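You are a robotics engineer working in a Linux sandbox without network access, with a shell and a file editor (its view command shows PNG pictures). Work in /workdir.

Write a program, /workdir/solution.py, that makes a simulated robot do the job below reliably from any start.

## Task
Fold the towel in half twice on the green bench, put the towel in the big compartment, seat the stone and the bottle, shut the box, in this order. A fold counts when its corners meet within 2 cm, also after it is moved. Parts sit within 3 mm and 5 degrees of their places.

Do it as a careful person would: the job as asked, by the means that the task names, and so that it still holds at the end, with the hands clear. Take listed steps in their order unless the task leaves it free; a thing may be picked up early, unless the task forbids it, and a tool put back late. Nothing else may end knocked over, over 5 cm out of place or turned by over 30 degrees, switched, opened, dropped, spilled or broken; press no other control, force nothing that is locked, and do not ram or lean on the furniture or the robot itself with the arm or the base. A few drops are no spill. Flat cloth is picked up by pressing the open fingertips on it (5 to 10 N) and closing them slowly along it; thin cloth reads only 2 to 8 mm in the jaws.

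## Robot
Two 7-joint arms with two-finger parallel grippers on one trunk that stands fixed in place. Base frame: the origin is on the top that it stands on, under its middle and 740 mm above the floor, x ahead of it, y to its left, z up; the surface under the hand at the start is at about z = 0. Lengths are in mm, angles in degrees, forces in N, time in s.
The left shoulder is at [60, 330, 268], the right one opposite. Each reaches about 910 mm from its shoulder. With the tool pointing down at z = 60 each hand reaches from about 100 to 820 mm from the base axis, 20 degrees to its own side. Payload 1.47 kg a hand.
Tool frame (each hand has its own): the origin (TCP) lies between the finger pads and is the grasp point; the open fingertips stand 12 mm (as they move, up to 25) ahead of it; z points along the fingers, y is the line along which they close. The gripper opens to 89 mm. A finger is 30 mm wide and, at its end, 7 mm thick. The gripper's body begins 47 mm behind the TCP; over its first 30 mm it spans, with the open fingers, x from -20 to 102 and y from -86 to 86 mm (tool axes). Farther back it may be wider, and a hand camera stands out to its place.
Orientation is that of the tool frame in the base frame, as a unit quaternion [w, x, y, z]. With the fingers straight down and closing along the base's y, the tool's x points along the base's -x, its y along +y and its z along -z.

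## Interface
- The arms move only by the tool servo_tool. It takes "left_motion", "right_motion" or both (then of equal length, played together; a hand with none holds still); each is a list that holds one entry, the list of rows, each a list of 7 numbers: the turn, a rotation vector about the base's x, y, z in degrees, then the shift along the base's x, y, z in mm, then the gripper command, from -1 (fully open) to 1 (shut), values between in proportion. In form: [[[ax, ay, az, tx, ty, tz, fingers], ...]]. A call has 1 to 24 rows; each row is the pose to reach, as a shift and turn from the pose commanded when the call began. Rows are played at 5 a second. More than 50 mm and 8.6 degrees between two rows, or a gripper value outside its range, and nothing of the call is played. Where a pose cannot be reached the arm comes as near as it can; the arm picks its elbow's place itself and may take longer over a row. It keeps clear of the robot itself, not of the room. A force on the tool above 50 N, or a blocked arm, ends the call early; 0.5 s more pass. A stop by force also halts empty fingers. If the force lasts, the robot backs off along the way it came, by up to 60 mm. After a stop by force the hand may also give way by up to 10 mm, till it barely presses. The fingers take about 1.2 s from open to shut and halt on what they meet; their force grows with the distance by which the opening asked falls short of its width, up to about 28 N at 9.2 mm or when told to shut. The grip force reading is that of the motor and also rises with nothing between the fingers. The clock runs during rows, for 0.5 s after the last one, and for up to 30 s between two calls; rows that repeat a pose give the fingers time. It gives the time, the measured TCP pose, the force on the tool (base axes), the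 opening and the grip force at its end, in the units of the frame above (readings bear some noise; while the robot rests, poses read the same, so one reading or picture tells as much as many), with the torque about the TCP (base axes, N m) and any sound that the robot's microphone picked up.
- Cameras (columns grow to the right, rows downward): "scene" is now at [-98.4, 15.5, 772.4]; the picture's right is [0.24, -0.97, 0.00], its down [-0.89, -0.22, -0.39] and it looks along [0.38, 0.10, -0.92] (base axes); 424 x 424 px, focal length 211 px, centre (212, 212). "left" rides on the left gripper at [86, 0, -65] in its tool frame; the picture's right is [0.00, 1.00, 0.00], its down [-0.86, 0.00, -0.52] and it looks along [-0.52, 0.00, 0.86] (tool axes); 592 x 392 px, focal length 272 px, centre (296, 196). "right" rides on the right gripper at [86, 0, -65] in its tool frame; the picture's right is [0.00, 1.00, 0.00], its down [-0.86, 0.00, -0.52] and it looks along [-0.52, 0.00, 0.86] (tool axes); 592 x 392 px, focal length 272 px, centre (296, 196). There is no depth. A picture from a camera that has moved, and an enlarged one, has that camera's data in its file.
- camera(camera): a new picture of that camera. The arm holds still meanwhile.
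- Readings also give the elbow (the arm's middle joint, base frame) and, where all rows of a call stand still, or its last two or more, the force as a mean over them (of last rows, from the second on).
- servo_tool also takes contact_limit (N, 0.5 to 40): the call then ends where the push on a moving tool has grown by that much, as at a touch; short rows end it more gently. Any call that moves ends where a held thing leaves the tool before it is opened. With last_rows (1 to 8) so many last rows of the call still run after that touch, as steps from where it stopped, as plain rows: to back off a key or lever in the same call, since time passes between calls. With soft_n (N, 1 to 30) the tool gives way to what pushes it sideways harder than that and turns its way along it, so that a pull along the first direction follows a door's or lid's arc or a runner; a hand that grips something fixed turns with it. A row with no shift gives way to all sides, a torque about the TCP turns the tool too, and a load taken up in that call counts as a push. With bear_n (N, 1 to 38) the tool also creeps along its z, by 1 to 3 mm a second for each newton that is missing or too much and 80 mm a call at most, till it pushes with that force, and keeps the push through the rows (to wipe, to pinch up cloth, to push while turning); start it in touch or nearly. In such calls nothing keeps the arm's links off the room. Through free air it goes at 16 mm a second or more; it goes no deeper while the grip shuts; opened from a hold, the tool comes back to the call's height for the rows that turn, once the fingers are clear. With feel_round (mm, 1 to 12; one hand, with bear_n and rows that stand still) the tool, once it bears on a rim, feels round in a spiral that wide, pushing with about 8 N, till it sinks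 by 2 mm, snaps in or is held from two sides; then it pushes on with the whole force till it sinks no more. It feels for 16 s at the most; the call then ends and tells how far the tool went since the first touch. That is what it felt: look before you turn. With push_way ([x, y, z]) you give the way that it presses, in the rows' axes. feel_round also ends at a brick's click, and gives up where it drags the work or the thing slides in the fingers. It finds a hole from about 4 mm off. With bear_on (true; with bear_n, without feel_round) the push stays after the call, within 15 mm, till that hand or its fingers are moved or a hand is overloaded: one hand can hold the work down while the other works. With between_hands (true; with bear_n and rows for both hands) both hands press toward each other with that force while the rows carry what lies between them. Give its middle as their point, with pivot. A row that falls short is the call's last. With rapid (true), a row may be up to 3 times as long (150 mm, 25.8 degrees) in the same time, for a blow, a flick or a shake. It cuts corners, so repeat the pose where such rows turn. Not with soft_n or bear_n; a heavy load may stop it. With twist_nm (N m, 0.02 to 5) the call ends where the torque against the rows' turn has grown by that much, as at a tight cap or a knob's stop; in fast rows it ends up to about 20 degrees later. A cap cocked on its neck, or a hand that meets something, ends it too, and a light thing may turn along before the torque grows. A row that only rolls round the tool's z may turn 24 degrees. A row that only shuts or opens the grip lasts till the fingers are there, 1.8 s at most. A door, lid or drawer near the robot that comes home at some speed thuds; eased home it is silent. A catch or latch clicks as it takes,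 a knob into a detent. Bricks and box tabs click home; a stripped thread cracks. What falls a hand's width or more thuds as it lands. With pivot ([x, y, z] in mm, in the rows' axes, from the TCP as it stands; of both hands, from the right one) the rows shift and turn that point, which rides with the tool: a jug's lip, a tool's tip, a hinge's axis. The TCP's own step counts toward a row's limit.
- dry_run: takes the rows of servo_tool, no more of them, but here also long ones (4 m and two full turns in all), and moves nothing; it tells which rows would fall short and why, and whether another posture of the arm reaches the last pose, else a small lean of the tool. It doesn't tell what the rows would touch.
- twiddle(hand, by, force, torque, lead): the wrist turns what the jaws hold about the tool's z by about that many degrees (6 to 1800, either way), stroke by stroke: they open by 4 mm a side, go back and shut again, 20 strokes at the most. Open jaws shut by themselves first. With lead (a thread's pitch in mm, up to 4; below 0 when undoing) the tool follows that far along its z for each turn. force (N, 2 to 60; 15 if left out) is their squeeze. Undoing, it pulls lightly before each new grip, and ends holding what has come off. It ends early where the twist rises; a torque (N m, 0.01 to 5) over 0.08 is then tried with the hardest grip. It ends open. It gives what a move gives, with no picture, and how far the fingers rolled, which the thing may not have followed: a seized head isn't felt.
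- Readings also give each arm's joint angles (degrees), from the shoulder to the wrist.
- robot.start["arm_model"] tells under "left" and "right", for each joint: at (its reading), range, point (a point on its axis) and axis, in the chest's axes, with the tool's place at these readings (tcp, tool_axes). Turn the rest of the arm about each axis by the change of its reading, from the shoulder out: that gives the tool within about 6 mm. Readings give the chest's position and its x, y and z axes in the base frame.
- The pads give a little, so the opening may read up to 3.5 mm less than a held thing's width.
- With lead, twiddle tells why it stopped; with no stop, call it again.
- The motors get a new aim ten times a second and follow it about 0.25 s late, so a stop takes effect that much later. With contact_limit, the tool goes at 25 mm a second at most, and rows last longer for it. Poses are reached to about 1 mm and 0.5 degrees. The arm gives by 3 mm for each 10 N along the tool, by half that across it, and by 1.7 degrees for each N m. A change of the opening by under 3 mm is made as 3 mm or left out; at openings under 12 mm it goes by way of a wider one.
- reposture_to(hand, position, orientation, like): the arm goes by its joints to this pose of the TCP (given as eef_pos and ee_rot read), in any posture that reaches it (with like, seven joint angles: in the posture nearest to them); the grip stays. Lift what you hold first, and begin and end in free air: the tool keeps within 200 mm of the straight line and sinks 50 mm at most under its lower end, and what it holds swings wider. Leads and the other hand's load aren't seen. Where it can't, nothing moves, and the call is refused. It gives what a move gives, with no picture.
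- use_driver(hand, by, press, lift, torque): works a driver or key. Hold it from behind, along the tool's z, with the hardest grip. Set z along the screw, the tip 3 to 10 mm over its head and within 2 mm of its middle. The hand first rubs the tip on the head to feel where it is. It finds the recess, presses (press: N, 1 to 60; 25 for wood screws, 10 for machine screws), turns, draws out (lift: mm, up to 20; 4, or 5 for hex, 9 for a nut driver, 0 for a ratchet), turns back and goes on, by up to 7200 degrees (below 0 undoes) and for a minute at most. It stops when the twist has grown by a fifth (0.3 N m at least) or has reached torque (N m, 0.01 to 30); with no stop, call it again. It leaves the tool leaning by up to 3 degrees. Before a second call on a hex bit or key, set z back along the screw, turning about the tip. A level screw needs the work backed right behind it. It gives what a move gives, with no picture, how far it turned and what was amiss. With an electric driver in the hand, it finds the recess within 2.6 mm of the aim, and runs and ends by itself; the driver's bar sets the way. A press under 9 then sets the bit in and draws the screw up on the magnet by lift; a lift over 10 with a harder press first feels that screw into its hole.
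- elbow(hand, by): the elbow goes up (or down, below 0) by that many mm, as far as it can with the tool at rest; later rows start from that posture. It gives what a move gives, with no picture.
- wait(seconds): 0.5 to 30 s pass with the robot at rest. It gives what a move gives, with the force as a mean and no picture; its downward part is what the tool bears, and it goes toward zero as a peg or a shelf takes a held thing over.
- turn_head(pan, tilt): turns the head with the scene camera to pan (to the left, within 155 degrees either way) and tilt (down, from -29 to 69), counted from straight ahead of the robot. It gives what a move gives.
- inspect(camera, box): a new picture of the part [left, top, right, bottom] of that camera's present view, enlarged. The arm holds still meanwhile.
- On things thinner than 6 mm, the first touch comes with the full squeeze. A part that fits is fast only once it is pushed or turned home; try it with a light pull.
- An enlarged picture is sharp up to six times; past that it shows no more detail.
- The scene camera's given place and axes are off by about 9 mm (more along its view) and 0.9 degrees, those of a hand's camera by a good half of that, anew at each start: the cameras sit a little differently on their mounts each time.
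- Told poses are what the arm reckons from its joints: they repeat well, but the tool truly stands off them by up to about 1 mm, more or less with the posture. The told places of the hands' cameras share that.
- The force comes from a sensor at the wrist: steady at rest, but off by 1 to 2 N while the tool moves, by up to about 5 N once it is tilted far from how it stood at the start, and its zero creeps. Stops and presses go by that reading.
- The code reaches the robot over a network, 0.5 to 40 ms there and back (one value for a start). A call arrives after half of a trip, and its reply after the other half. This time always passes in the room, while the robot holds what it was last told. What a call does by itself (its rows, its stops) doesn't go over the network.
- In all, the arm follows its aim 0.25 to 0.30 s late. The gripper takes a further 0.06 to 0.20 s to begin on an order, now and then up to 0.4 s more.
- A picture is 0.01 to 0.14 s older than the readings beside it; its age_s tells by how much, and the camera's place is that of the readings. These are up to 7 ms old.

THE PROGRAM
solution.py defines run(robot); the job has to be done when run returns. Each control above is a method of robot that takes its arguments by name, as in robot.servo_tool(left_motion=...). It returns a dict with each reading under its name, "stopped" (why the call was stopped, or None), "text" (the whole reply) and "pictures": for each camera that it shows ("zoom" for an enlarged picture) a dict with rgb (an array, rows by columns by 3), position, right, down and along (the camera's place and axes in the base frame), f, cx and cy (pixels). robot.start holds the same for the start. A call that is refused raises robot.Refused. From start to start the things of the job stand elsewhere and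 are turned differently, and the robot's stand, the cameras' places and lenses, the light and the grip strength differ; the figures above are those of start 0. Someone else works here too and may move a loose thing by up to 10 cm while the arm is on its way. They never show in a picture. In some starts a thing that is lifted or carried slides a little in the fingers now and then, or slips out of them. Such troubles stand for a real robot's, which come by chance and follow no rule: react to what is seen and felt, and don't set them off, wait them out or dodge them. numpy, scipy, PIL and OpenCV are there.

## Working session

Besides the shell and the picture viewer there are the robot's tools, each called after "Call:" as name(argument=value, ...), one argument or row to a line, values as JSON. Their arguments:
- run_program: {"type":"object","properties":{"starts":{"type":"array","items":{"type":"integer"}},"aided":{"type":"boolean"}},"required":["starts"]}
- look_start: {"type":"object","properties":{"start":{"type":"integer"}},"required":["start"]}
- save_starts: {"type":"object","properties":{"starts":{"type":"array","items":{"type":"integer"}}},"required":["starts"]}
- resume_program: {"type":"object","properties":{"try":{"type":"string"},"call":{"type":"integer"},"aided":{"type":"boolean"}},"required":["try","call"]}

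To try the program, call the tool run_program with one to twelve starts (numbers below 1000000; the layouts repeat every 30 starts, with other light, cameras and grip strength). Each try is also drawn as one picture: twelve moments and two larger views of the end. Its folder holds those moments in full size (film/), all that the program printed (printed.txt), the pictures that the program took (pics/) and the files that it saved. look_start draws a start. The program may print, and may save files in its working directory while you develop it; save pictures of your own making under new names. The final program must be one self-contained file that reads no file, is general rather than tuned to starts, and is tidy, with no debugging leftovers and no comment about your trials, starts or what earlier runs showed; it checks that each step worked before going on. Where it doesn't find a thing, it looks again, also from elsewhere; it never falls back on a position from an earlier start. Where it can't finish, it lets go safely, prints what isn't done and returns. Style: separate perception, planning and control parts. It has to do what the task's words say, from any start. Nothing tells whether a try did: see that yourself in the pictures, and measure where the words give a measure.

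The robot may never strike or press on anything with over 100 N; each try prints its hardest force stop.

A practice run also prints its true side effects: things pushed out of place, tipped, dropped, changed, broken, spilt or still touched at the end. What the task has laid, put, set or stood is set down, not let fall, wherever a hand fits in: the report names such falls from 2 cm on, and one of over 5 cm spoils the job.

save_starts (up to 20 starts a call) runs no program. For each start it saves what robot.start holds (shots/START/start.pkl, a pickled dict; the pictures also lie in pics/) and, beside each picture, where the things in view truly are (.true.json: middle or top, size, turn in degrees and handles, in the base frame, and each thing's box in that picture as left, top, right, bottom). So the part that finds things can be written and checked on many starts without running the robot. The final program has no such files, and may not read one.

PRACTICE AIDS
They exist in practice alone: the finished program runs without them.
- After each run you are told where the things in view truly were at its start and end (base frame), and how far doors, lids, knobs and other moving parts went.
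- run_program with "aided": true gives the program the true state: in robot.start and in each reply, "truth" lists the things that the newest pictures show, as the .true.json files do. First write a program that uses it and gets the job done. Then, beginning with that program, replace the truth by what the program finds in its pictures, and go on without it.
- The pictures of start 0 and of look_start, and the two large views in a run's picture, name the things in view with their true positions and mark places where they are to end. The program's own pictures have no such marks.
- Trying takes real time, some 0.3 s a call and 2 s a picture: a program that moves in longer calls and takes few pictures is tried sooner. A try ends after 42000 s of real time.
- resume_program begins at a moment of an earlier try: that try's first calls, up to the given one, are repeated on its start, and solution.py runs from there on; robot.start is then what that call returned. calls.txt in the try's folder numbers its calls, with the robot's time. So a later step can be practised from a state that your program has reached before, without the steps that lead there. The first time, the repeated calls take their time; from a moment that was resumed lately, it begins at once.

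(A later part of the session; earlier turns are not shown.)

```bash
cd /workdir && cat > /tmp/e7.py <<'EOF'
import sys; sys.path.insert(0,'dev')
from ed import *
sub('c_edges.py','''    clear = (green[:, -8:].min(1) > 0.5) & (green[:, :8].max(1) < 0.5)
''','''    inland = np.maximum.accumulate(ndimage.minimum_filter1d(green, 9) > 0.9, axis=1)
    green, clear = np.maximum(green, inland), inland[:, -1] & (green[:, :8].max(1) < 0.5)
''')
sub('h_control.py','''        except self.robot.Refused as refusal:
            self.refused.append((hand, joints))
            raise Trouble(f"a posture was refused: {refusal}")
        arrived = norm(self.pose(hand).point - pose.point) < 4.0
''','''        except self.robot.Refused:
            self.refused.append((hand, joints))
            self.lead(hand, [joints])
            self.refused.pop()
        arrived = norm(self.pose(hand).point - pose.point) < 4.0
''')
sub('h_control.py','''    def reposture(self, hand, joints):
''','''    def lead(self, hand, route, **options):
        """Leads the tool along the way that it takes as the arm goes through these postures."""
        legs = [np.linspace(start, goal, int(norm(goal - start) / 7) + 2)[1:] for start, goal in zip([self.joints(hand), *route], route)]
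        self.play({hand: [arm_chain(hand, joints)[2] for joints in np.concatenate([*legs, [route[-1]] * 2])]}, **options)

    def reposture(self, hand, joints):
''')
between('h_control.py','''        route = [self.arms.joints(hand), *self._route(hand, self._posture(hand, pose))]''','''    def rise(''','''        self.arms.lead(hand, self._route(hand, self._posture(hand, pose)), lenient=True)

''')
sub('j_folder.py','''        covered = [name for name, prism in self.loose.items() if place.towel.depth_inside(prism.centre) > 0]
''','''        covered = [name for name, prism in self.loose.items() if place.towel.depth_inside(prism.centre) > 0]
''')
EOF
python3 /tmp/e7.py; python3 dev/build.py; cat > dev/t31.py <<'EOF'
from t15 import *
from off import room_of
def one(a):
    r,n=a.split(':'); room,th=room_of(f'{r}/s{n}.pkl'); d=pickle.load(open(f'/workdir/runs/{r}/s{n}.pkl','rb')); tw=Towel([load(f'/workdir/runs/{r}/v{c:03d}.pkl') for c in d['views']],room.bench)
    pl=StrokePlanner(room,th['box'],edges_of(room)); im,P=draw(room,r,.4); cv2.polylines(im,[P(tw.outline)],1,(0,0,255)); out=[r]
    for _ in range(4):
        loose={k:th[k].prism for k in SEATS if k in th}; c=next(pl.courses(unfolding_holds(tw,0),tw,loose,0)); out.append(f'{c.stroke.kind} {c.station}'); stuck=0
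        q=c.sequel or c; cv2.polylines(im,[P([placed(q.station,*x)[:2] for x in q.stroke.sheet.corners()])],1,(255,0,0))
        for k in reversed(loose):
            for _ in range(4):
                if c.leeway(tw,k,th[k].prism.lattice(15))>0: break
                t=time.time(); ca=plan_parking(th[k],c,tw,replace(room,prisms={**{k:t.prism for k,t in th.items()},'towel':tw.prism})); out.append(f'{k} {ca and ca.hand} {time.time()-t:.0f}s')
                if ca is None: stuck=pl.shun(k); break
                th[k]=Thing(k,ca.goal); cv2.polylines(im,[P(th[k].prism.corners())],1,(0,0,0))
            if stuck: break
        if not stuck: break
    print(*out,flush=True); return im
if __name__=='__main__':
    from multiprocessing import Pool
    sheet(Pool(2).map(one,sys.argv[1:],1),2)
EOF
cd dev; OMP_NUM_THREADS=1 python3 t31.py 197_start5:057 197_start13:053
```

```text
197_start13 pinch [440. 264. 180.] lid right 3s stone right 1s
197_start5 pinch [ 418. -264.  195.] lid None 2s pinch [ 418. -264.  195.] lid None 2s pinch [ 418. -264.  195.] lid None 2s bottle left 1s stone left 0s
```

View /workdir/dev/m.png

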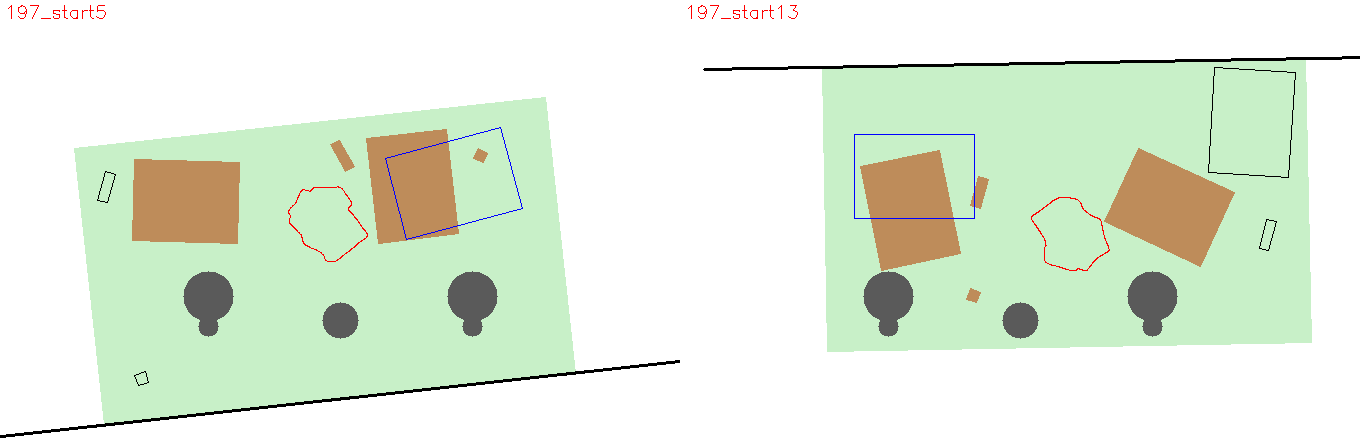

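```bash
cd /workdir && cat > /tmp/e8.py <<'EOF'
import sys; sys.path.insert(0,'dev')
from ed import *
between('g_strokes.py','def plan_parking(',None,'''def plan_parking(thing, course, towel, room):
    """A carry that takes a thing out of a course's way, or to where a second one does, or at least farther off; else None."""
    def cost_of(points):
        shared = np.max([norm(points - SHOULDER[hand][:2]) for hand in HANDS], axis=0).min(-1)
        leeway = course.leeway(towel, thing.name, points)
        return 0.3 * (850 - shared).clip(0) + 3 * (25 + LEEWAY[thing.name] / 2 - leeway).clip(0) + 1000 * (leeway < 6)

    def carries(start, batches):
        return filter(None, (plan_carry(start, goals, costs, room) for goals, costs in batches))

    clear = list(free_poses(thing, room, cost_of, 900.0))
    relays = (relay for relay in carries(thing, handy_poses(thing, thing, room)) if any(carries(Thing(thing.name, relay.goal), clear)))
    farther = free_poses(thing, room, cost_of, cost_of(thing.prism.lattice(32)) - 80.0)
    return next(itertools.chain(carries(thing, clear), relays if clear else (), carries(thing, farther)), None)
''')
sub('g_parts.py','def free_poses(thing, room, cost_of):','def free_poses(thing, room, cost_of, limit=np.inf):')
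sub('g_parts.py','on free parts of the bench, the cheapest first.','on free parts of the bench, from the cheapest up to a limit.')
sub('g_parts.py','[:np.isfinite(costs).sum()]','[:(costs < limit).sum()]')
sub('g_parts.py','''def handy_poses(thing, box, room):
    """Free poses that both hands reach well, above all the one that is nearer to the box."""''','''def handy_poses(thing, target, room):
    """Free poses that both hands reach well, above all the one that is nearer to the thing `target`."""''')
sub('g_parts.py','key=lambda point: norm(point - box.centre))','key=lambda point: norm(point - target.centre))')
EOF
python3 /tmp/e8.py; python3 dev/build.py; cd dev; OMP_NUM_THREADS=1 python3 t31.py 197_start5:057 197_start0:$(ls ../runs/197_start0/s*.pkl | head -1 | sed 's/.*s\([0-9]*\).pkl/\1/'); cd ..; grep -n "note(\|tw(\|peek\|stash(\|hfelt\|hedge\|hslide\|_S\[\|log" src/*.py | grep -v "np.log\|_note(" | cut -c1-150
```

```text
197_start0 pinch [440. 352. 180.] lid left 3s stone left 0s
197_start5 pinch [ 418. -264.  195.] lid None 4s pinch [ 418. -264.  195.] lid None 4s pinch [ 418. -264.  195.] lid None 5s bottle left 1s stone left 0s
src/b_view.py:20:        colours = np.stack([logs[..., 0] - logs[..., 1], logs[..., 1] - logs[..., 2], logs.mean(-1)], -1)
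src/g_strokes.py:304:    note("folded?", excess, towel.area / size.prod())
src/i_parts.py:73:            note("SLID", slide)
src/i_parts.py:94:        note("box again", box.centre - known.centre, box.yaw - known.yaw)
src/i_parts.py:104:            note("high", height, arms.force(hand), self.held.pose.point - goal.point)
src/i_unfurl.py:29:        note("clamp", hand, arms.width(hand))
src/i_unfurl.py:44:        peek("offer", meeting)
src/i_unfurl.py:46:        peek("around", meeting)
src/i_unfurl.py:63:            note("entered jam", self.arms.width(self.runner))
src/i_unfurl.py:71:        note("entered", self.arms.width(self.runner))
src/i_unfurl.py:72:        log = []
src/i_unfurl.py:77:                log.append("snag")
src/i_unfurl.py:80:                    note("lost", *log)
src/i_unfurl.py:87:            log.append(f"{out:.0f}:{depth:.0f}" + f"({gauge.fit:.2f} {gauge.row} {gauge.column})" * (not log))
src/i_unfurl.py:89:                note("lost", *log)
src/i_unfurl.py:92:        note("ran", *log)
src/i_unfurl.py:103:        peek("hang", self.meeting)
src/i_unfurl.py:113:        peek("ran", self.meeting)
src/j_folder.py:98:        note("FEEL", floor, felt); _S["feel"] = felt
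src/j_folder.py:107:        peek2("loosed", self); tw("loosed", guess)
src/j_folder.py:113:        tw("tips", stack)
src/j_folder.py:116:        hfelt(stack)
src/j_folder.py:127:        tw(f"pinch {corner.point - tip[:2]} {corner.spread:.0f} {wrap(frame[2] - bite[2]):.0f}", frame)
src/j_folder.py:167:        hslide(self, 7.5)
src/j_folder.py:176:        peek2("pushed", self); tw("pushed", placed(shut[0], -SCOOP_DEPTH, -course.stroke.offsets[0]))
src/j_folder.py:179:            peek2("raised", self)
src/j_folder.py:182:            peek2("bitten", self); tw(f"bitten {self.arms.width(self.hands[0])}", placed(shut[0], -SCOOP_DEPTH, -course.stroke.off
src/j_folder.py:214:        note("resting", [c and (Rect(station[:2], station[2], (0, 0)).inward(c.point), round(c.spread), round(c.merit, 2)) for c i
src/j_folder.py:228:        note("SPAN", norm(self.state[0, :2] - self.state[1, :2]), np.round(tensions, 1))
src/j_folder.py:251:        stash(self, course, depth)
src/j_folder.py:258:        peek2("hang", self)
src/j_folder.py:262:            peek2("lay", self)
src/j_folder.py:273:        peek2("down", self); tw("down", station)
src/j_folder.py:277:        peek2("off", self); tw("halved", station)
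src/j_folder.py:285:        peek2("carried", self); tw(f"carried {station - course.station}", guess)
src/j_folder.py:288:        peek2("landed", self); tw("landed", guess)
src/j_folder.py:301:        peek2("carried", self); tw("carried", self.state[0])
src/j_folder.py:303:        peek2("landed", self); tw("landed", station)
src/j_folder.py:339:        note("INSIDE", compartment.distance(towel.outline).max(), towel.area)
src/j_folder.py:360:        note("COURSE", course.stroke.kind, course.stance, course.cost, course.carry[0][:, :3].round().tolist(), course.station)
src/j_folder.py:364:            hedge(course.sequel, brink)
```

```bash
cd /workdir && cat > /tmp/e9.py <<'EOF'
import sys; sys.path.insert(0,'dev')
from ed import *
between('g_strokes.py','\n\ndef plan_parking(',None,'')
open('src/g_parts.py','a').write('''

def plan_parking(thing, leeway_of, room):
    """A carry that takes a thing out of the way, or to where a second one does, or at least farther off; else None.

    `leeway_of` tells for a thing's name and the points that it covers how far out of the way it is.
    """
    def cost_of(points):
        shared = np.max([norm(points - SHOULDER[hand][:2]) for hand in HANDS], axis=0).min(-1)
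        leeway = leeway_of(thing.name, points)
        return 0.3 * (850 - shared).clip(0) + 3 * (25 + LEEWAY[thing.name] / 2 - leeway).clip(0) + 1000 * (leeway < 6)

    def carries(start, batches):
        return filter(None, (plan_carry(start, goals, costs, room) for goals, costs in batches))

    clear = list(free_poses(thing, room, cost_of, 900.0))
    relays = (relay for relay in carries(thing, handy_poses(thing, thing, room)) if any(carries(Thing(thing.name, relay.goal), clear)))
    farther = free_poses(thing, room, cost_of, cost_of(thing.prism.lattice(32)) - 80.0)
    return next(itertools.chain(carries(thing, clear), relays if clear else (), carries(thing, farther)), None)
''')
sub('g_strokes.py','LEEWAY = {"stone": 50.0, "bottle": 80.0, "lid": 12.0}\n','')
sub('g_parts.py','FINGER_ROOM = 26.0\n','LEEWAY = {"stone": 50.0, "bottle": 80.0, "lid": 12.0}\nFINGER_ROOM = 26.0\n')
between('j_folder.py','    def _clear(self, name, course):','    def _laid(','')
sub('j_folder.py','''                stuck = next((name for name in reversed(SEATS) if name not in covered and not self._clear(name, course)
                              and self.planner.shun(name)), None)
                return self._choose(holds) if stuck else (course, approaches)
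''','''                stuck = (name for name in reversed(SEATS) if not self.packer.clear(name, partial(course.leeway, place.towel)))
                return self._choose(holds) if any(map(self.planner.shun, stuck)) else (course, approaches)
''')
sub('j_folder.py','''        covered = [name for name, prism in self.loose.items() if place.towel.depth_inside(prism.centre) > 0]
        spots = self.failed_bites + [self.loose[name].centre for name in covered] * 3
''','''        spots = self.failed_bites + [prism.centre for prism in self.loose.values() if place.towel.covers(prism)] * 3
''')
sub('a_head.py','cached_property, reduce','cached_property, partial, reduce')
sub('d_towel.py','''    def overlaps(self, prism):''','''    def covers(self, prism):
        return self.depth_inside(prism.centre) > 0

    def overlaps(self, prism):''')
sub('i_parts.py','''    def seat(self, name):''','''    def clear(self, name, leeway_of):
        """Takes a thing out of the way, after the small ones that lie where the lid is to go. Returns whether that could be done."""
        place = self.place

        def plan(thing, *ignored):
            return plan_parking(thing, leeway_of, place.room.without(*ignored))

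        def beside(spot, small, points):
            return np.minimum(leeway_of(small, points), spot.distance(points).min(-1) - 45)

        for _ in range(8):
            thing = place.things.get(name)
            if thing is None or place.towel.covers(thing.prism) or leeway_of(name, thing.prism.lattice(15)) > 0:
                return True
            with contextlib.suppress(Trouble):
                thing = place.measure(name)
                if name == "lid" and (carry := plan(thing, "stone", "bottle")):
                    for small in ("stone", "bottle"):
                        self.clear(small, partial(beside, Thing(name, carry.goal).prism))
                if plan(thing) is None:
                    break
                self.put_aside(name, plan)
        return False

    def seat(self, name):''')
# debug log lines in one form
sub('i_unfurl.py','        log = []\n','        _S["log"] = []\n')
s=open('src/i_unfurl.py').read().replace('log.append','_S["log"].append').replace('*log)','*_S["log"])').replace('(not log)','(not _S["log"])'); open('src/i_unfurl.py','w').write(s)
sub('j_folder.py','''        return self._halve2(pinch.sequel, pinch.meeting.runner, depth)

    def _halve2(self, course, runner, depth):
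''','''        return self._halve(pinch.sequel, pinch.meeting.runner, depth)

    def _halve(self, course, runner, depth):
        """Lays the lower half on the bench and the held corners on its corners."""
''')
sub('j_folder.py','''    def _halve(self, pinch):
        """Lays the lower half on the bench and the held corners on its corners."""
''','''    def _unfurl(self, pinch):
        """Gets two corners of the pinched towel into the hands and halves it, or else lays it down again."""
''')
sub('j_folder.py','{"pinch": self._halve,','{"pinch": self._unfurl,')
EOF
python3 /tmp/e9.py; cat > dev/build.py <<'EOF'
import glob,sys,re
src=''.join(open(f).read() for f in sorted(glob.glob('/workdir/src/[a-z]_*.py')))
open('/workdir/dev/lib.py','w').write(src)
if sys.argv[1:2]==['final']:
    src=''.join(l for l in src.splitlines(True) if not re.match(r'\s+(note|tw|peek|peek2|stash|hfelt|hedge|hslide)\(|\s+_S\[',l)); sys.argv.pop(1); open('/workdir/solution.py','w').write(src)
if len(sys.argv)>1:
    open('/workdir/solution.py','w').write(src+''.join('\n\n'+open(f).read() for f in sys.argv[1:]))
EOF
python3 - <<'EOF'
import sys; sys.path.insert(0,'/workdir/dev')
from ed import *
between('/workdir/dev/t31.py','        for k in reversed(loose):','    print(*out','''        pk=FakePacker(room,th,tw,out); stuck=any(pl.shun(k) for k in reversed(SEATS) if not pk.clear(k,partial(c.leeway,tw)))
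        if not stuck: break
    for k in loose: cv2.polylines(im,[P(th[k].prism.corners())],1,(0,0,0))
''')
sub('/workdir/dev/t15.py','def J(c)','''class FakePacker(Packer):
    def __init__(s,room,th,tw,out): s.place=s; s.r=room; s.things=th; s.towel=tw; s.out=out
    room=property(lambda s:replace(s.r,prisms={**{k:t.prism for k,t in s.things.items()},'towel':s.towel.prism}))
    def measure(s,k): return s.things[k]
    def put_aside(s,k,plan): s.things[k]=Thing(k,plan(s.things[k]).goal); s.out.append(k[0])
def J(c)''')
between('/workdir/dev/t15.py','        for k in list(loose):','    park(c,Fake','''        pk=FakePacker(room,th,tw,out)
        for k in reversed(list(loose)):
            if not pk.clear(k,partial(c.leeway,tw)): out.append('STUCK'+k)
        loose.update({k:th[k].prism for k in loose}); cv2.polylines(im,[P(loose['lid'].corners())],1,(90,140,190))
''')
EOF
python3 dev/build.py final; python3 dev/chk.py u; wc solution.py; cd dev; OMP_NUM_THREADS=1 python3 t31.py $(for s in 5 0 1 2 3 4 7 9 12 13 14 18; do echo 197_start$s:$(ls ../runs/197_start$s/s*.pkl | head -1 | sed 's/.*s\([0-9]*\).pkl/\1/'); done)
```

```text
unused ['run']
  3168  18949 166900 solution.py
197_start0 pinch [440. 352. 180.] s b l
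197_start5 pinch [ 418. -264.  195.] s b l pinch [ 418. -110.  195.]
197_start1 pinch [ 462. -176.  180.] l
197_start2 spread [ 352. -176. -210.] b s
197_start3 pinch [ 418. -242.  195.] s
197_start4 pinch [ 440. -330.  180.] b s
197_start9 spread [ 352. -220.  150.]
197_start12 shift [ 324. -130.   78.]
197_start7 pinch [352. 330.   0.] b l
197_start14 spread [198. -88. -15.] b s
197_start18 spread [ 418. -132.  180.] s
197_start13 pinch [440. 264. 180.] s l
```

```bash
cd /workdir && cp -r src src_v12 && cat dev/e75.py && sh dev/b.sh dev/cloth.py dev/e75.py && python3 dev/chk.py
```

```text
LIMIT = 3600
```

Call:
run_program(
  starts=[180,181,182,185,186,188,190,191,193,195,196,197],
  aided=true,
)

```text
start 180: the program ran to its end; ended at 778 s after 474 calls; force stops 0; side effects: none; picture: runs/205_start180/film.png
truly, at the start (base frame, mm): towel middle [200.0, 112.0, 16.0], its own corners [[180.0, 106.0, 1.0], [164.0, 37.0, 12.0], [151.0, 84.0, 24.0], [236.0, 231.0, 1.0]], 26% lying open; green bench top [274.0, 111.0, 0.0], turned -90.0 degrees; big compartment top [255.0, -162.0, 6.0], turned -37.0 degrees; cleaning kit box middle [273.0, -138.0, 31.0], turned -37.0 degrees; oilstone middle [38.0, 120.0, 13.0], turned 156.0 degrees; dropper bottle middle [71.0, 542.0, 23.0], turned 163.0 degrees; kit box lid middle [284.0, 424.0, 20.0], turned -29.0 degrees
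truly, at the end (base frame, mm): towel middle [259.0, -168.0, 10.0], its own corners [[235.0, -76.0, 12.0], [232.0, -67.0, 7.0], [233.0, -67.0, 9.0], [235.0, -72.0, 11.0]], 27% lying open; green bench top [274.0, 111.0, 0.0], turned -90.0 degrees; big compartment top [255.0, -166.0, 6.0], turned -36.0 degrees; cleaning kit box middle [273.0, -141.0, 31.0], turned -36.0 degrees; kit box lid middle [272.0, -141.0, 76.0], turned -36.0 degrees
halve|6|l46/-40|flip|10~3.89|shift|l46/0|stow|10~4.32|in10|stone|bottle|lid|11|20|min

start 181: the program ran to its end; ended at 958 s after 588 calls; force stops 0; side effects: none; picture: runs/205_start181/film.png
truly, at the start (base frame, mm): towel middle [238.0, -217.0, 16.0], its own corners [[220.0, -220.0, 1.0], [170.0, -253.0, 15.0], [188.0, -258.0, 22.0], [313.0, -128.0, 1.0]], 28% lying open; green bench top [283.0, -219.0, 0.0], turned -91.0 degrees; cleaning kit box middle [173.0, -586.0, 31.0], turned -38.0 degrees; oilstone middle [54.0, -127.0, 13.0], turned 38.0 degrees; kit box lid middle [391.0, 21.0, 20.0], turned 170.0 degrees
truly, at the end (base frame, mm): towel middle [157.0, -616.0, 15.0], its own corners [[61.0, -625.0, 13.0], [60.0, -621.0, 12.0], [57.0, -621.0, 10.0], [61.0, -615.0, 8.0]], 24% lying open; green bench top [283.0, -219.0, 0.0], turned -91.0 degrees; big compartment top [154.0, -611.0, 6.0], turned -38.0 degrees; cleaning kit box middle [173.0, -586.0, 31.0], turned -38.0 degrees; oilstone middle [257.0, -540.0, 21.0], turned 142.0 degrees; kit box lid middle [173.0, -585.0, 76.0], turned -38.0 degrees
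!stopped in row 6 (right ha|!stopped in row 3 (right ha|!T is not in fingers*4|spread|!hem of T stands across fin|halve|4|l46/-40|flip|10~4.10|shift|!out of reach|r46/-15|stow|11~4.09|in11|!stopped (right hand): held|stone|bottle|lid|11|28|min

start 182: the program ran to its end; ended at 740 s after 470 calls; force stops 0; side effects: none; picture: runs/205_start182/film.png
truly, at the start (base frame, mm): towel middle [263.0, -210.0, 16.0], its own corners [[285.0, -199.0, 1.0], [306.0, -176.0, 23.0], [284.0, -136.0, 14.0], [218.0, -295.0, 1.0]], 28% lying open; green bench top [126.0, -187.0, 0.0], turned 89.0 degrees; big compartment top [328.0, 191.0, 6.0], turned 164.0 degrees; cleaning kit box middle [320.0, 162.0, 31.0], turned 164.0 degrees; oilstone middle [425.0, -170.0, 13.0], turned -143.0 degrees; dropper bottle middle [346.0, -352.0, 23.0], turned -98.0 degrees; kit box lid middle [41.0, -532.0, 20.0], turned 89.0 degrees
truly, at the end (base frame, mm): towel middle [335.0, 186.0, 17.0], its own corners [[358.0, 92.0, 7.0], [357.0, 99.0, 15.0], [369.0, 96.0, 9.0], [354.0, 95.0, 9.0]], 21% lying open; green bench top [126.0, -187.0, 0.0], turned 89.0 degrees; big compartment top [328.0, 192.0, 6.0], turned 164.0 degrees; cleaning kit box middle [320.0, 162.0, 31.0], turned 164.0 degrees; kit box lid middle [319.0, 163.0, 76.0], turned 164.0 degrees
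spread|halve|8|r35/-20|flip|11~4.21|r46/0|stow|15~3.79|in15|stone|bottle|lid|15|20|min

start 185: the program ran to its end; ended at 825 s after 506 calls; force stops 0; side effects: none; picture: runs/205_start185/film.png
truly, at the start (base frame, mm): towel middle [252.0, 42.0, 18.0], its own corners [[270.0, 50.0, 1.0], [282.0, 113.0, 26.0], [289.0, 98.0, 42.0], [212.0, -70.0, 1.0]], 26% lying open; green bench top [150.0, 38.0, 0.0], turned 96.0 degrees; big compartment top [295.0, 355.0, 6.0], turned -2.0 degrees; cleaning kit box middle [296.0, 386.0, 31.0], turned -2.0 degrees; oilstone middle [411.0, -6.0, 13.0], turned 30.0 degrees; dropper bottle middle [412.0, -352.0, 23.0], turned 126.0 degrees; kit box lid middle [335.0, -181.0, 20.0], turned 96.0 degrees
truly, at the end (base frame, mm): towel middle [303.0, 354.0, 10.0], its own corners [[224.0, 300.0, 12.0], [221.0, 286.0, 7.0], [222.0, 288.0, 9.0], [224.0, 290.0, 10.0]], 26% lying open; green bench top [150.0, 38.0, 0.0], turned 96.0 degrees; big compartment top [295.0, 355.0, 6.0], turned -2.0 degrees; cleaning kit box middle [296.0, 386.0, 31.0], turned -2.0 degrees; kit box lid middle [295.0, 385.0, 76.0], turned -2.0 degrees
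!bottle is not in fingers|!no clear way for left arm|halve|4|r46/-40|flip|10~4.20|rL46/-15|stow|15~4.27|in15|stone|bottle|!out of reach|!no clear way for left arm*7|lid|15|21|min

start 186: the program ran to its end; ended at 1628 s after 1023 calls; force stops 0; side effects: none; picture: runs/205_start186/film.png
truly, at the start (base frame, mm): towel middle [362.0, -228.0, 15.0], its own corners [[379.0, -208.0, 1.0], [401.0, -161.0, 12.0], [402.0, -211.0, 26.0], [313.0, -344.0, 1.0]], 28% lying open; green bench top [199.0, -209.0, 0.0], turned 96.0 degrees; big compartment top [193.0, 124.0, 6.0], turned -162.0 degrees; cleaning kit box middle [203.0, 95.0, 31.0], turned -162.0 degrees; oilstone middle [477.0, -340.0, 13.0], turned -31.0 degrees; dropper bottle middle [473.0, -469.0, 23.0], turned -20.0 degrees; kit box lid middle [307.0, -517.0, 20.0], turned 172.0 degrees
truly, at the end (base frame, mm): towel middle [385.0, -354.0, 14.0], its own corners [[474.0, -316.0, 1.0], [404.0, -288.0, 3.0], [476.0, -384.0, 10.0], [469.0, -379.0, 1.0]], 27% lying open; green bench top [199.0, -209.0, 0.0], turned 96.0 degrees; big compartment top [189.0, 138.0, 6.0], turned -162.0 degrees; cleaning kit box middle [198.0, 108.0, 31.0], turned -162.0 degrees; oilstone middle [-8.0, -653.0, 13.0], turned 101.0 degrees; dropper bottle middle [538.0, -700.0, 23.0], turned 160.0 degrees; kit box lid middle [283.0, -615.0, 20.0], turned -84.0 degrees
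!stopped in row 4 (right ha|halve|18|shift|rL35/0|flip|15~4.12|shift|r35/0|stow|24~3.17|spread|halve|25|shift|rL35/0|flip|41~1.99|spread*4|halve|22|shift*2|rL35/0|flip|30~1.91|spread|120|60|min

start 188: the program ran to its end; ended at 755 s after 497 calls; force stops 0; side effects: none; picture: runs/205_start188/film.png
truly, at the start (base frame, mm): towel middle [220.0, -145.0, 15.0], its own corners [[241.0, -145.0, 1.0], [281.0, -96.0, 4.0], [270.0, -136.0, 23.0], [138.0, -231.0, 1.0]], 28% lying open; green bench top [175.0, -183.0, 0.0], turned 95.0 degrees; big compartment top [188.0, 89.0, 6.0], turned 7.0 degrees; cleaning kit box middle [184.0, 120.0, 31.0], turned 7.0 degrees; oilstone middle [387.0, -29.0, 13.0], turned -171.0 degrees; dropper bottle middle [503.0, -595.0, 23.0], turned -45.0 degrees; kit box lid middle [301.0, -436.0, 20.0], turned 86.0 degrees
truly, at the end (base frame, mm): towel middle [189.0, 83.0, 10.0], its own corners [[231.0, 172.0, 7.0], [240.0, 169.0, 13.0], [242.0, 170.0, 10.0], [236.0, 172.0, 8.0]], 26% lying open; green bench top [175.0, -183.0, 0.0], turned 95.0 degrees; big compartment top [188.0, 90.0, 6.0], turned 7.0 degrees; cleaning kit box middle [184.0, 120.0, 31.0], turned 7.0 degrees; kit box lid middle [185.0, 120.0, 76.0], turned 7.0 degrees
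shift|!stone is not in fingers|halve|3|shift|r35/0|flip|10~4.10|shift|r35/0|stow|12~4.21|in12|stone|bottle|lid|12|20|min

start 190: the program ran to its end; ended at 1081 s after 684 calls; force stops 0; side effects: none; picture: runs/205_start190/film.png
truly, at the start (base frame, mm): towel middle [313.0, -142.0, 18.0], its own corners [[331.0, -134.0, 1.0], [345.0, -89.0, 25.0], [344.0, -82.0, 29.0], [264.0, -241.0, 1.0]], 26% lying open; green bench top [162.0, -165.0, 0.0], turned 87.0 degrees; big compartment top [221.0, 153.0, 6.0], turned -110.0 degrees; cleaning kit box middle [250.0, 142.0, 31.0], turned -110.0 degrees; oilstone middle [295.0, -299.0, 13.0], turned -113.0 degrees; dropper bottle middle [298.0, -406.0, 23.0], turned -178.0 degrees; kit box lid middle [95.0, -567.0, 20.0], turned -38.0 degrees
truly, at the end (base frame, mm): towel middle [230.0, 151.0, 13.0], its own corners [[129.0, 126.0, 11.0], [138.0, 127.0, 16.0], [135.0, 118.0, 10.0], [135.0, 129.0, 11.0]], 25% lying open; green bench top [162.0, -165.0, 0.0], turned 87.0 degrees; big compartment top [222.0, 152.0, 6.0], turned -110.0 degrees; cleaning kit box middle [252.0, 142.0, 31.0], turned -110.0 degrees; oilstone middle [321.0, 76.0, 21.0], turned 69.0 degrees; kit box lid middle [250.0, 141.0, 76.0], turned 70.0 degrees; blue plug middle [471.0, 781.0, 7.0], turned 177.0 degrees
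halve|10|r35/-20|flip|13~3.80|r46/0|stow|17~3.31|spread|halve|12|r35/-20|flip|11~3.70|r46/0|stow|11~3.82|in11|stone|bottle|lid|11|33|min

start 191: the program did not end by itself; ended at 95 s after 57 calls; force stops 0; side effects: none; picture: runs/205_start191/film.png
truly, at the start (base frame, mm): towel middle [198.0, -188.0, 17.0], its own corners [[172.0, -194.0, 1.0], [156.0, -264.0, 21.0], [151.0, -234.0, 22.0], [273.0, -93.0, 1.0]], 25% lying open; green bench top [269.0, -220.0, 0.0], turned -92.0 degrees; big compartment top [273.0, -584.0, 6.0], turned 26.0 degrees; cleaning kit box middle [259.0, -557.0, 31.0], turned 26.0 degrees; oilstone middle [17.0, -143.0, 13.0], turned -98.0 degrees; dropper bottle middle [27.0, 167.0, 23.0], turned 43.0 degrees; kit box lid middle [225.0, 62.0, 20.0], turned 89.0 degrees
truly, at the end (base frame, mm): towel middle [198.0, -188.0, 17.0], its own corners [[172.0, -194.0, 1.0], [156.0, -264.0, 21.0], [151.0, -234.0, 22.0], [273.0, -93.0, 1.0]], 25% lying open; green bench top [269.0, -220.0, 0.0], turned -92.0 degrees; big compartment top [273.0, -584.0, 6.0], turned 26.0 degrees; cleaning kit box middle [259.0, -557.0, 31.0], turned 26.0 degrees; oilstone middle [17.0, -143.0, 13.0], turned -98.0 degrees; dropper bottle middle [27.0, 167.0, 23.0], turned 43.0 degrees; kit box lid middle [225.0, 62.0, 20.0], turned 89.0 degrees

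start 193: the program ran to its end; ended at 942 s after 583 calls; force stops 0; side effects: none; picture: runs/205_start193/film.png
truly, at the start (base frame, mm): towel middle [204.0, -130.0, 17.0], its own corners [[186.0, -134.0, 1.0], [167.0, -165.0, 19.0], [150.0, -185.0, 16.0], [255.0, -27.0, 1.0]], 26% lying open; green bench top [280.0, -114.0, 0.0], turned -89.0 degrees; cleaning kit box middle [282.0, -375.0, 31.0], turned -25.0 degrees; oilstone middle [319.0, 101.0, 13.0], turned -16.0 degrees; dropper bottle middle [62.0, 117.0, 23.0], turned 156.0 degrees; kit box lid middle [274.0, 273.0, 20.0], turned -79.0 degrees
truly, at the end (base frame, mm): towel middle [262.0, -388.0, 12.0], its own corners [[296.0, -479.0, 15.0], [309.0, -424.0, 8.0], [292.0, -487.0, 7.0], [291.0, -487.0, 10.0]], 25% lying open; green bench top [280.0, -114.0, 0.0], turned -89.0 degrees; big compartment top [268.0, -400.0, 6.0], turned -25.0 degrees; cleaning kit box middle [281.0, -372.0, 31.0], turned -25.0 degrees; kit box lid middle [281.0, -371.0, 76.0], turned 155.0 degrees
halve|4|l46/-40|flip|10~4.30|shift*4|rL46/0|!hem of T was not scooped u|!no clear way for left arm*2|!outline of T is not that o|shift|rL46/0|stow|in67|stone|bottle|lid|66|26|min

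start 195: the program ran to its end; ended at 868 s after 546 calls; force stops 0; side effects: none; picture: runs/205_start195/film.png
truly, at the start (base frame, mm): towel middle [230.0, -130.0, 16.0], its own corners [[249.0, -126.0, 1.0], [281.0, -99.0, 27.0], [282.0, -97.0, 27.0], [156.0, -223.0, 1.0]], 26% lying open; green bench top [156.0, -174.0, 0.0], turned 96.0 degrees; big compartment top [244.0, 143.0, 6.0], turned 128.0 degrees; cleaning kit box middle [220.0, 124.0, 31.0], turned 128.0 degrees; oilstone middle [446.0, -339.0, 13.0], turned -32.0 degrees; dropper bottle middle [192.0, -363.0, 23.0], turned 122.0 degrees; kit box lid middle [327.0, -545.0, 20.0], turned 85.0 degrees
truly, at the end (base frame, mm): towel middle [248.0, 146.0, 11.0], its own corners [[228.0, 54.0, 13.0], [219.0, 51.0, 8.0], [224.0, 48.0, 8.0], [226.0, 47.0, 11.0]], 26% lying open; green bench top [156.0, -174.0, 0.0], turned 96.0 degrees; big compartment top [244.0, 143.0, 6.0], turned 128.0 degrees; cleaning kit box middle [220.0, 124.0, 31.0], turned 128.0 degrees; oilstone middle [127.0, 100.0, 21.0], turned 128.0 degrees; dropper bottle middle [179.0, 29.0, 31.0], turned 139.0 degrees; kit box lid middle [220.0, 124.0, 76.0], turned 128.0 degrees
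shift|!stopped in row 5 (right ha|halve|9|!stopped in row 5 (right ha|!stopped (right hand): held|r35/-20|flip|14~4.60|r35/0|stow|10~4.57|in10|stone|!bottle was not found|bottle|lid|11|22|min

start 196: the program did not end by itself; ended at 105 s after 57 calls; force stops 0; side effects: none; picture: runs/205_start196/film.png
truly, at the start (base frame, mm): towel middle [292.0, -169.0, 16.0], its own corners [[313.0, -167.0, 1.0], [352.0, -137.0, 18.0], [347.0, -132.0, 24.0], [219.0, -271.0, 1.0]], 28% lying open; green bench top [201.0, -202.0, 0.0], turned 94.0 degrees; big compartment top [217.0, 79.0, 6.0], turned -149.0 degrees; cleaning kit box middle [233.0, 52.0, 31.0], turned -149.0 degrees; oilstone middle [459.0, -191.0, 13.0], turned -173.0 degrees; dropper bottle middle [413.0, -310.0, 23.0], turned 96.0 degrees; kit box lid middle [342.0, -531.0, 20.0], turned -152.0 degrees
truly, at the end (base frame, mm): towel middle [292.0, -169.0, 16.0], its own corners [[313.0, -167.0, 1.0], [352.0, -137.0, 18.0], [347.0, -132.0, 24.0], [219.0, -271.0, 1.0]], 28% lying open; green bench top [201.0, -202.0, 0.0], turned 94.0 degrees; big compartment top [217.0, 79.0, 6.0], turned -149.0 degrees; cleaning kit box middle [233.0, 52.0, 31.0], turned -149.0 degrees; oilstone middle [459.0, -191.0, 13.0], turned -173.0 degrees; dropper bottle middle [413.0, -310.0, 23.0], turned 96.0 degrees; kit box lid middle [342.0, -531.0, 20.0], turned -152.0 degrees; yellow plug middle [233.0, 764.0, 7.0], turned -176.0 degrees; red plug middle [312.0, 775.0, 7.0], turned -176.0 degrees

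start 197: the program ran to its end; ended at 1418 s after 856 calls; force stops 0; side effects: none; picture: runs/205_start197/film.png
truly, at the start (base frame, mm): towel middle [211.0, 126.0, 17.0], its own corners [[190.0, 114.0, 1.0], [176.0, 45.0, 30.0], [179.0, 72.0, 34.0], [273.0, 227.0, 1.0]], 26% lying open; green bench top [295.0, 84.0, 0.0], turned -93.0 degrees; big compartment top [229.0, -147.0, 6.0], turned -83.0 degrees; cleaning kit box middle [260.0, -143.0, 31.0], turned -83.0 degrees; oilstone middle [175.0, 242.0, 13.0], turned -33.0 degrees; dropper bottle middle [52.0, 232.0, 23.0], turned 127.0 degrees; kit box lid middle [367.0, 524.0, 20.0], turned 83.0 degrees
truly, at the end (base frame, mm): towel middle [219.0, -150.0, 12.0], its own corners [[293.0, -209.0, 15.0], [303.0, -209.0, 14.0], [299.0, -213.0, 13.0], [296.0, -216.0, 13.0]], 26% lying open; green bench top [295.0, 84.0, 0.0], turned -93.0 degrees; big compartment top [228.0, -152.0, 6.0], turned -84.0 degrees; cleaning kit box middle [259.0, -148.0, 31.0], turned -84.0 degrees; oilstone middle [350.0, -176.0, 21.0], turned -84.0 degrees; kit box lid middle [258.0, -149.0, 76.0], turned 96.0 degrees; red plug middle [62.0, -871.0, 7.0], turned -3.0 degrees
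!T is not in fingers*2|spread*7|halve|16|!stopped in row 5 (left han|!stopped (left hand): held |l46/-40|flip|11~3.80|shift|l46/0|stow|11~4.11|in11|!stone is not seen in its p|!stopped (left hand): held |stone|bottle|lid|10|41|min
```

```bash
cd /workdir && cat > dev/t32.py <<'EOF'
from t15 import *
from off import room_of
import tracemalloc,resource
print('rss0',resource.getrusage(0).ru_maxrss//1024)
tracemalloc.start()
def pk(tag): c,p=tracemalloc.get_traced_memory(); print(tag,c>>20,p>>20,end=' | ',flush=True); tracemalloc.reset_peak()
r,n=sys.argv[1].split(':'); room,th=room_of(f'{r}/s{n}.pkl'); d=pickle.load(open(f'/workdir/runs/{r}/s{n}.pkl','rb')); vs=[load(f'/workdir/runs/{r}/v{c:03d}.pkl') for c in d['views']]; pk(f'views{[v.rgb.shape for v in vs]}')
tw=Towel(vs,room.bench); pk('towel'); tw.relief; pk('relief'); hs=unfolding_holds(tw,0); pk('holds')
pl=StrokePlanner(room,th['box'],d['edges']); pk('planner'); loose={k:th[k].prism for k in SEATS if k in th}
pl.pushing; pk('pushing'); pl._berths(FLIPS[1]); pk('berths'); pl._free_frames(HALVE); pk('free halve'); pl._free_frames(SPREAD); pk('free spread')
c=next(pl.courses(hs,tw,loose,0)); pk('courses')
plan_parking(th['lid'],partial(c.leeway,tw),room); pk('park')
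h=HALVE.next_holds(np.array([400,-200,180.]))[0]; list(pl._shifts(h,Fake(h.bites[0],h.stroke),loose)); pk('shifts')
plan_seating(th['lid'],th['box'],room); pk('seat'); plan_approach(c,room); pk('approach'); find_thing(vs[-1],'box',room.bench); pk('find')
print('rss',resource.getrusage(0).ru_maxrss//1024)
EOF
ls runs/205_start196/s*.pkl; cd dev; OMP_NUM_THREADS=1 python3 t32.py 205_start196:$(ls ../runs/205_start196/s*.pkl | head -1 | sed 's/.*s\([0-9]*\).pkl/\1/')
```

```text
runs/205_start196/s055.pkl
rss0 111
views[(392, 592, 3), (392, 592, 3), (392, 592, 3), (392, 592, 3), (392, 592, 3), (392, 592, 3), (392, 592, 3)] 66 72 | towel 66 132 | relief 68 143 | holds 68 68 | planner 68 71 | pushing 68 87 | berths 68 70 | free halve 69 130 | free spread 69 118 | courses 69 130 | park 69 810 | shifts 69 69 | seat 69 71 | approach 69 69 | find 69 73 | rss 948
```

```bash
cd /workdir && cat > /tmp/e10.py <<'EOF'
import sys; sys.path.insert(0,'dev')
from ed import *
sub('f_route.py','return np.min([-self.bench.distance(points)] + [prism.distance(points) for prism in [*self.prisms.values(), *FEET]], 0)',
 'return reduce(np.minimum, (prism.distance(points) for prism in [*self.prisms.values(), *FEET]), -self.bench.distance(points))')
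sub('g_parts.py','''    spots, yaws = np.tile(spots, (len(yaws), 1)), np.repeat(yaws, len(spots))
''','''    spots = spots[room.without(thing.name).clearance(spots) > min(thing.prism.size) / 2]
    spots, yaws = np.tile(spots, (len(yaws), 1)), np.repeat(yaws, len(spots))
''')
EOF
python3 /tmp/e10.py; python3 dev/build.py; cd dev; OMP_NUM_THREADS=1 python3 t32.py 205_start196:055 | cut -c200-; cd ..; grep -v "INHAND\|PEEK\|SLID \|clamp\|entered" runs/205_start186/log.txt | grep -A16 "HALVE" | grep -v "resting \[" | cut -c1-190 | head -56
```

```text
ths 69 70 | free halve 69 130 | free spread 69 118 | courses 69 130 | park 69 142 | shifts 69 69 | seat 69 71 | approach 69 69 | find 69 73 | rss 290
[163 284s] HALVE (Jaw(hand='right', side=-1, lean=50.0), Jaw(hand='left', side=1, lean=10.0)) [ 440. -220.  180.] 25.13
[170 294s] SPAN 267.0 [-0.4 -0.4 -0.4 -0.4  0.1  0.9]
[180 304s] TOWEL resting top 136 [[159,-153,116],[-25,-119,1],[8,183,1],[160,143,136]] 220 386
[183 307s] TOWEL resting top 114 [[107,-153,96],[4,-152,1],[-4,152,1],[102,142,114]] 156 338
[187 310s] TOWEL down top 27 [[21,-152,17],[-5,-149,1],[-3,154,1],[12,143,27]] 32 307
[192 320s] TOWEL halved top 20 [[-12,-151,4],[-27,-149,1],[1,154,1],[8,149,17]] 18 305
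[208 338s] folded? [ 7.7 10.8] 0.99
[208 338s] TOWEL seen halve top 20 [[-12,-151,4],[-27,-149,1],[1,154,1],[8,149,17]] 18 305
[208 338s] COURSE shift (Jaw(hand='left', side=1, lean=24.0),) 20.47 [[386.0, -244.0, -99.0]] [ 362.4 -340.4 -174.3]
[219 366s] SLIDE 7.5 [ 362.4 -331.1   26.8] [0.  1.8 6.9] 57.2
[234 384s] folded? [6.9 3.2] 0.98
[234 384s] TOWEL seen halve top 18 [[34,-168,4],[20,-171,1],[-30,127,1],[-21,123,17]] 18 302
[234 384s] COURSE shift (Jaw(hand='right', side=-1, lean=0.0),) 18.75 [[429.0, -313.0, -205.0]] [ 508.5 -288.3 -219.3]
[236 387s] SCOOP flip -1 Jaw(hand='right', side=-1, lean=24.0) [[ 563.7 -305.9 -174.5    8.    35. ]] [[ 318.8 -329.5 -174.5   12.     0. ]] [-7.7 -0.8 -0.2] 2.59
[245 398s] SLIDE 7.5 [ 500.3 -289.4   23.2] [-2.9 -1.3  8. ] 58.8
--
[490 807s] HALVE (Jaw(hand='right', side=-1, lean=50.0), Jaw(hand='left', side=1, lean=10.0)) [ 462. -330.  180.] 10.18
[498 819s] SPAN 269.5 [-0.3 -0.4 -0.4 -0.4 -0.4  0.1  0.8]
[509 832s] TOWEL resting top 134 [[5,160,5],[160,148,134],[164,-152,128],[10,-125,1]] 202 371
[516 842s] TOWEL resting top 135 [[5,161,5],[159,148,135],[165,-152,128],[9,-125,1]] 203 372
[523 852s] TOWEL resting top 135 [[5,161,5],[160,148,135],[164,-152,127],[10,-125,1]] 203 372
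[526 854s] TOWEL resting top 113 [[5,161,5],[102,148,113],[108,-152,106],[10,-125,1]] 146 345
[530 858s] TOWEL down top 25 [[5,161,6],[13,148,25],[17,-151,24],[3,-123,1]] 39 313
[535 864s] TOWEL halved top 19 [[7,162,1],[4,154,12],[-6,-145,10],[-8,-122,1]] 25 307
[551 885s] folded? [ 8.3 11.9] 0.98
[551 885s] TOWEL seen halve top 19 [[7,162,1],[4,154,12],[-6,-145,10],[-8,-122,1]] 25 307
[551 885s] COURSE shift (Jaw(hand='right', side=-1, lean=0.0),) 20.1 [[395.0, -334.0, -141.0]] [ 370.9 -310.  -219.3]
[560 904s] SLIDE 7.5 [ 373.  -310.    23.5] [ 2.3 -0.5  6.8] 58.4
[574 917s] folded? [9.1 7.5] 0.98
--
[815 1335s] HALVE (Jaw(hand='right', side=-1, lean=50.0), Jaw(hand='left', side=1, lean=10.0)) [ 462. -330.  180.] 10.18
[820 1343s] SPAN 262.0 [-0.6 -0.4 -0.2  0.4]
[831 1357s] TOWEL resting top 135 [[161,133,135],[1,125,18],[-14,-158,10],[160,-158,130]] 211 362
[838 1367s] TOWEL resting top 135 [[161,134,135],[1,126,18],[-14,-157,10],[160,-158,130]] 211 362
[845 1377s] TOWEL resting top 135 [[160,133,135],[1,126,18],[-13,-158,10],[160,-158,131]] 211 361
[848 1380s] TOWEL resting top 113 [[103,134,113],[1,126,18],[-13,-158,10],[108,-158,111]] 158 331
[852 1384s] TOWEL down top 31 [[13,134,26],[-5,127,18],[-21,-156,11],[21,-158,30]] 46 292
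[857 1388s] TOWEL halved top 25 [[4,144,14],[-12,129,19],[-27,-156,10],[-8,-150,3]] 22 302
[873 1408s] folded? [20.4  8.6] 0.97
[873 1408s] TOWEL seen halve top 25 [[4,144,14],[-12,129,19],[-27,-156,10],[-8,-150,3]] 22 302
[873 1408s] COURSE shift (Jaw(hand='left', side=1, lean=24.0),) 20.24 [[406.0, -323.0, -136.0]] [ 358.4 -322.7 -219.3]
[884 1434s] SLIDE 7.5 [ 365.6 -315.8   26.2] [ 0.6 -0.4  7.6] 58.0
[888 1438s] TEXT left hand out of reach, row 1 [-52.7  49.2 -10.1  63.2 -17.4  61.7  78.1] [-55.2 -30.7   0.1 140.    0.2  70.8  -0.3]
```

```bash
cd /workdir && ls runs/205_start186/f*.png | xargs -n1 basename | grep "lay\|down\|off\|two" | xargs; cat dev/fs.py; grep "ran\|resting \[" runs/205_start186/log.txt | cut -c1-170
```

```text
f01_offer.png f05_two.png f06_lay.png f07_lay.png f08_down.png f09_down.png f10_off.png f11_off.png f24_offer.png f28_two.png f29_lay.png f30_lay.png f31_lay.png f32_lay.png f33_lay.png f34_lay.png f35_down.png f36_down.png f37_off.png f38_off.png f45_offer.png f49_two.png f50_lay.png f51_lay.png f52_lay.png f53_lay.png f54_lay.png f55_lay.png f56_down.png f57_down.png f58_off.png f59_off.png
import sys,glob,cv2,numpy as np,re
# fs.py "tag:idx,tag:idx" RUN...
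rows=[]
for r in sys.argv[2:]:
    row=[]
    for t in sys.argv[1].split(','):
        t,i=(t.split(':')+['0'])[:2]; fs=sorted(glob.glob(f'/workdir/runs/{r}/f[0-9]*_{t}.png'),key=lambda f:int(re.search(r'/f(\d+)_',f)[1]))
        im=cv2.imread(fs[int(i)]) if -len(fs)<=int(i)<len(fs) else np.zeros((256,256,3),np.uint8)
        if not row: cv2.putText(im,r.replace('start',''),(150,20),0,.6,(0,255,255))
        row.append(im)
    rows.append(np.hstack(row))
k=max(1,7//len(row)); rows+=[0*rows[0]]*(-len(rows)%k)
cv2.imwrite('/workdir/dev/m.png',np.vstack([np.hstack(rows[i:i+k]) for i in range(0,len(rows),k)]))
[161 282s] ran -11:17(0.87 55 18) -7:18 -2:19 4:19 10:20 17:22 26:21 34:23
[163 284s] PEEK ran 2 [ 16.1  -2.1 -18. ]
[180 304s] resting [(array([  6.4, 183.3]), 88, np.float64(1.0)), (array([ -26. , -118.3]), 92, np.float64(0.99))]
[183 307s] resting [(array([ -5.6, 151.8]), 89, np.float64(1.0)), (array([   3.2, -150.7]), 92, np.float64(0.99))]
[488 806s] ran -11:25(0.88 58 20) 1:28 16:27 30:26 43:26 56:25 68:22 77:17
[490 807s] PEEK ran 2 [-11.    0.4 -19.1]
[509 832s] resting [(array([  1.5, 163.2]), 87, np.float64(0.99)), None]
[516 842s] resting [(array([  1.6, 162.6]), 89, np.float64(1.0)), None]
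[523 852s] resting [(array([  1.6, 164. ]), 87, np.float64(0.98)), None]
[526 854s] resting [(array([  2.5, 162.9]), 89, np.float64(1.0)), None]
[813 1334s] ran snag -11:28 4:25 16:22 25:19 31:21 39:22 48:25 60:25
[815 1335s] PEEK ran 3 [-26.    0.4 -23.2]
[831 1357s] resting [None, (array([ -23.1, -159.9]), 86, np.float64(0.92))]
[838 1367s] resting [None, (array([ -23. , -159.4]), 86, np.float64(0.99))]
[845 1377s] resting [None, (array([ -21.6, -159.2]), 87, np.float64(0.99))]
[848 1380s] resting [None, (array([ -20.2, -160.1]), 86, np.float64(0.91))]
```

```bash
cd /workdir && cat > dev/ff.py <<'EOF'
import sys,glob,cv2,numpy as np,os
ims=[cv2.imread(glob.glob(f'/workdir/runs/{sys.argv[1]}/f{int(n):02d}_*.png')[0]) for n in sys.argv[2:]]; k=int(os.environ.get('N',6)); ims+=[0*ims[0]]*(-len(ims)%k)
cv2.imwrite('/workdir/dev/m.png',np.vstack([np.hstack(ims[i:i+k]) for i in range(0,len(ims),k)]))
EOF
python3 dev/ff.py 205_start186 7 9 11 28 29 30 36 49 50 51 56 58
```

```text
(no output)
```

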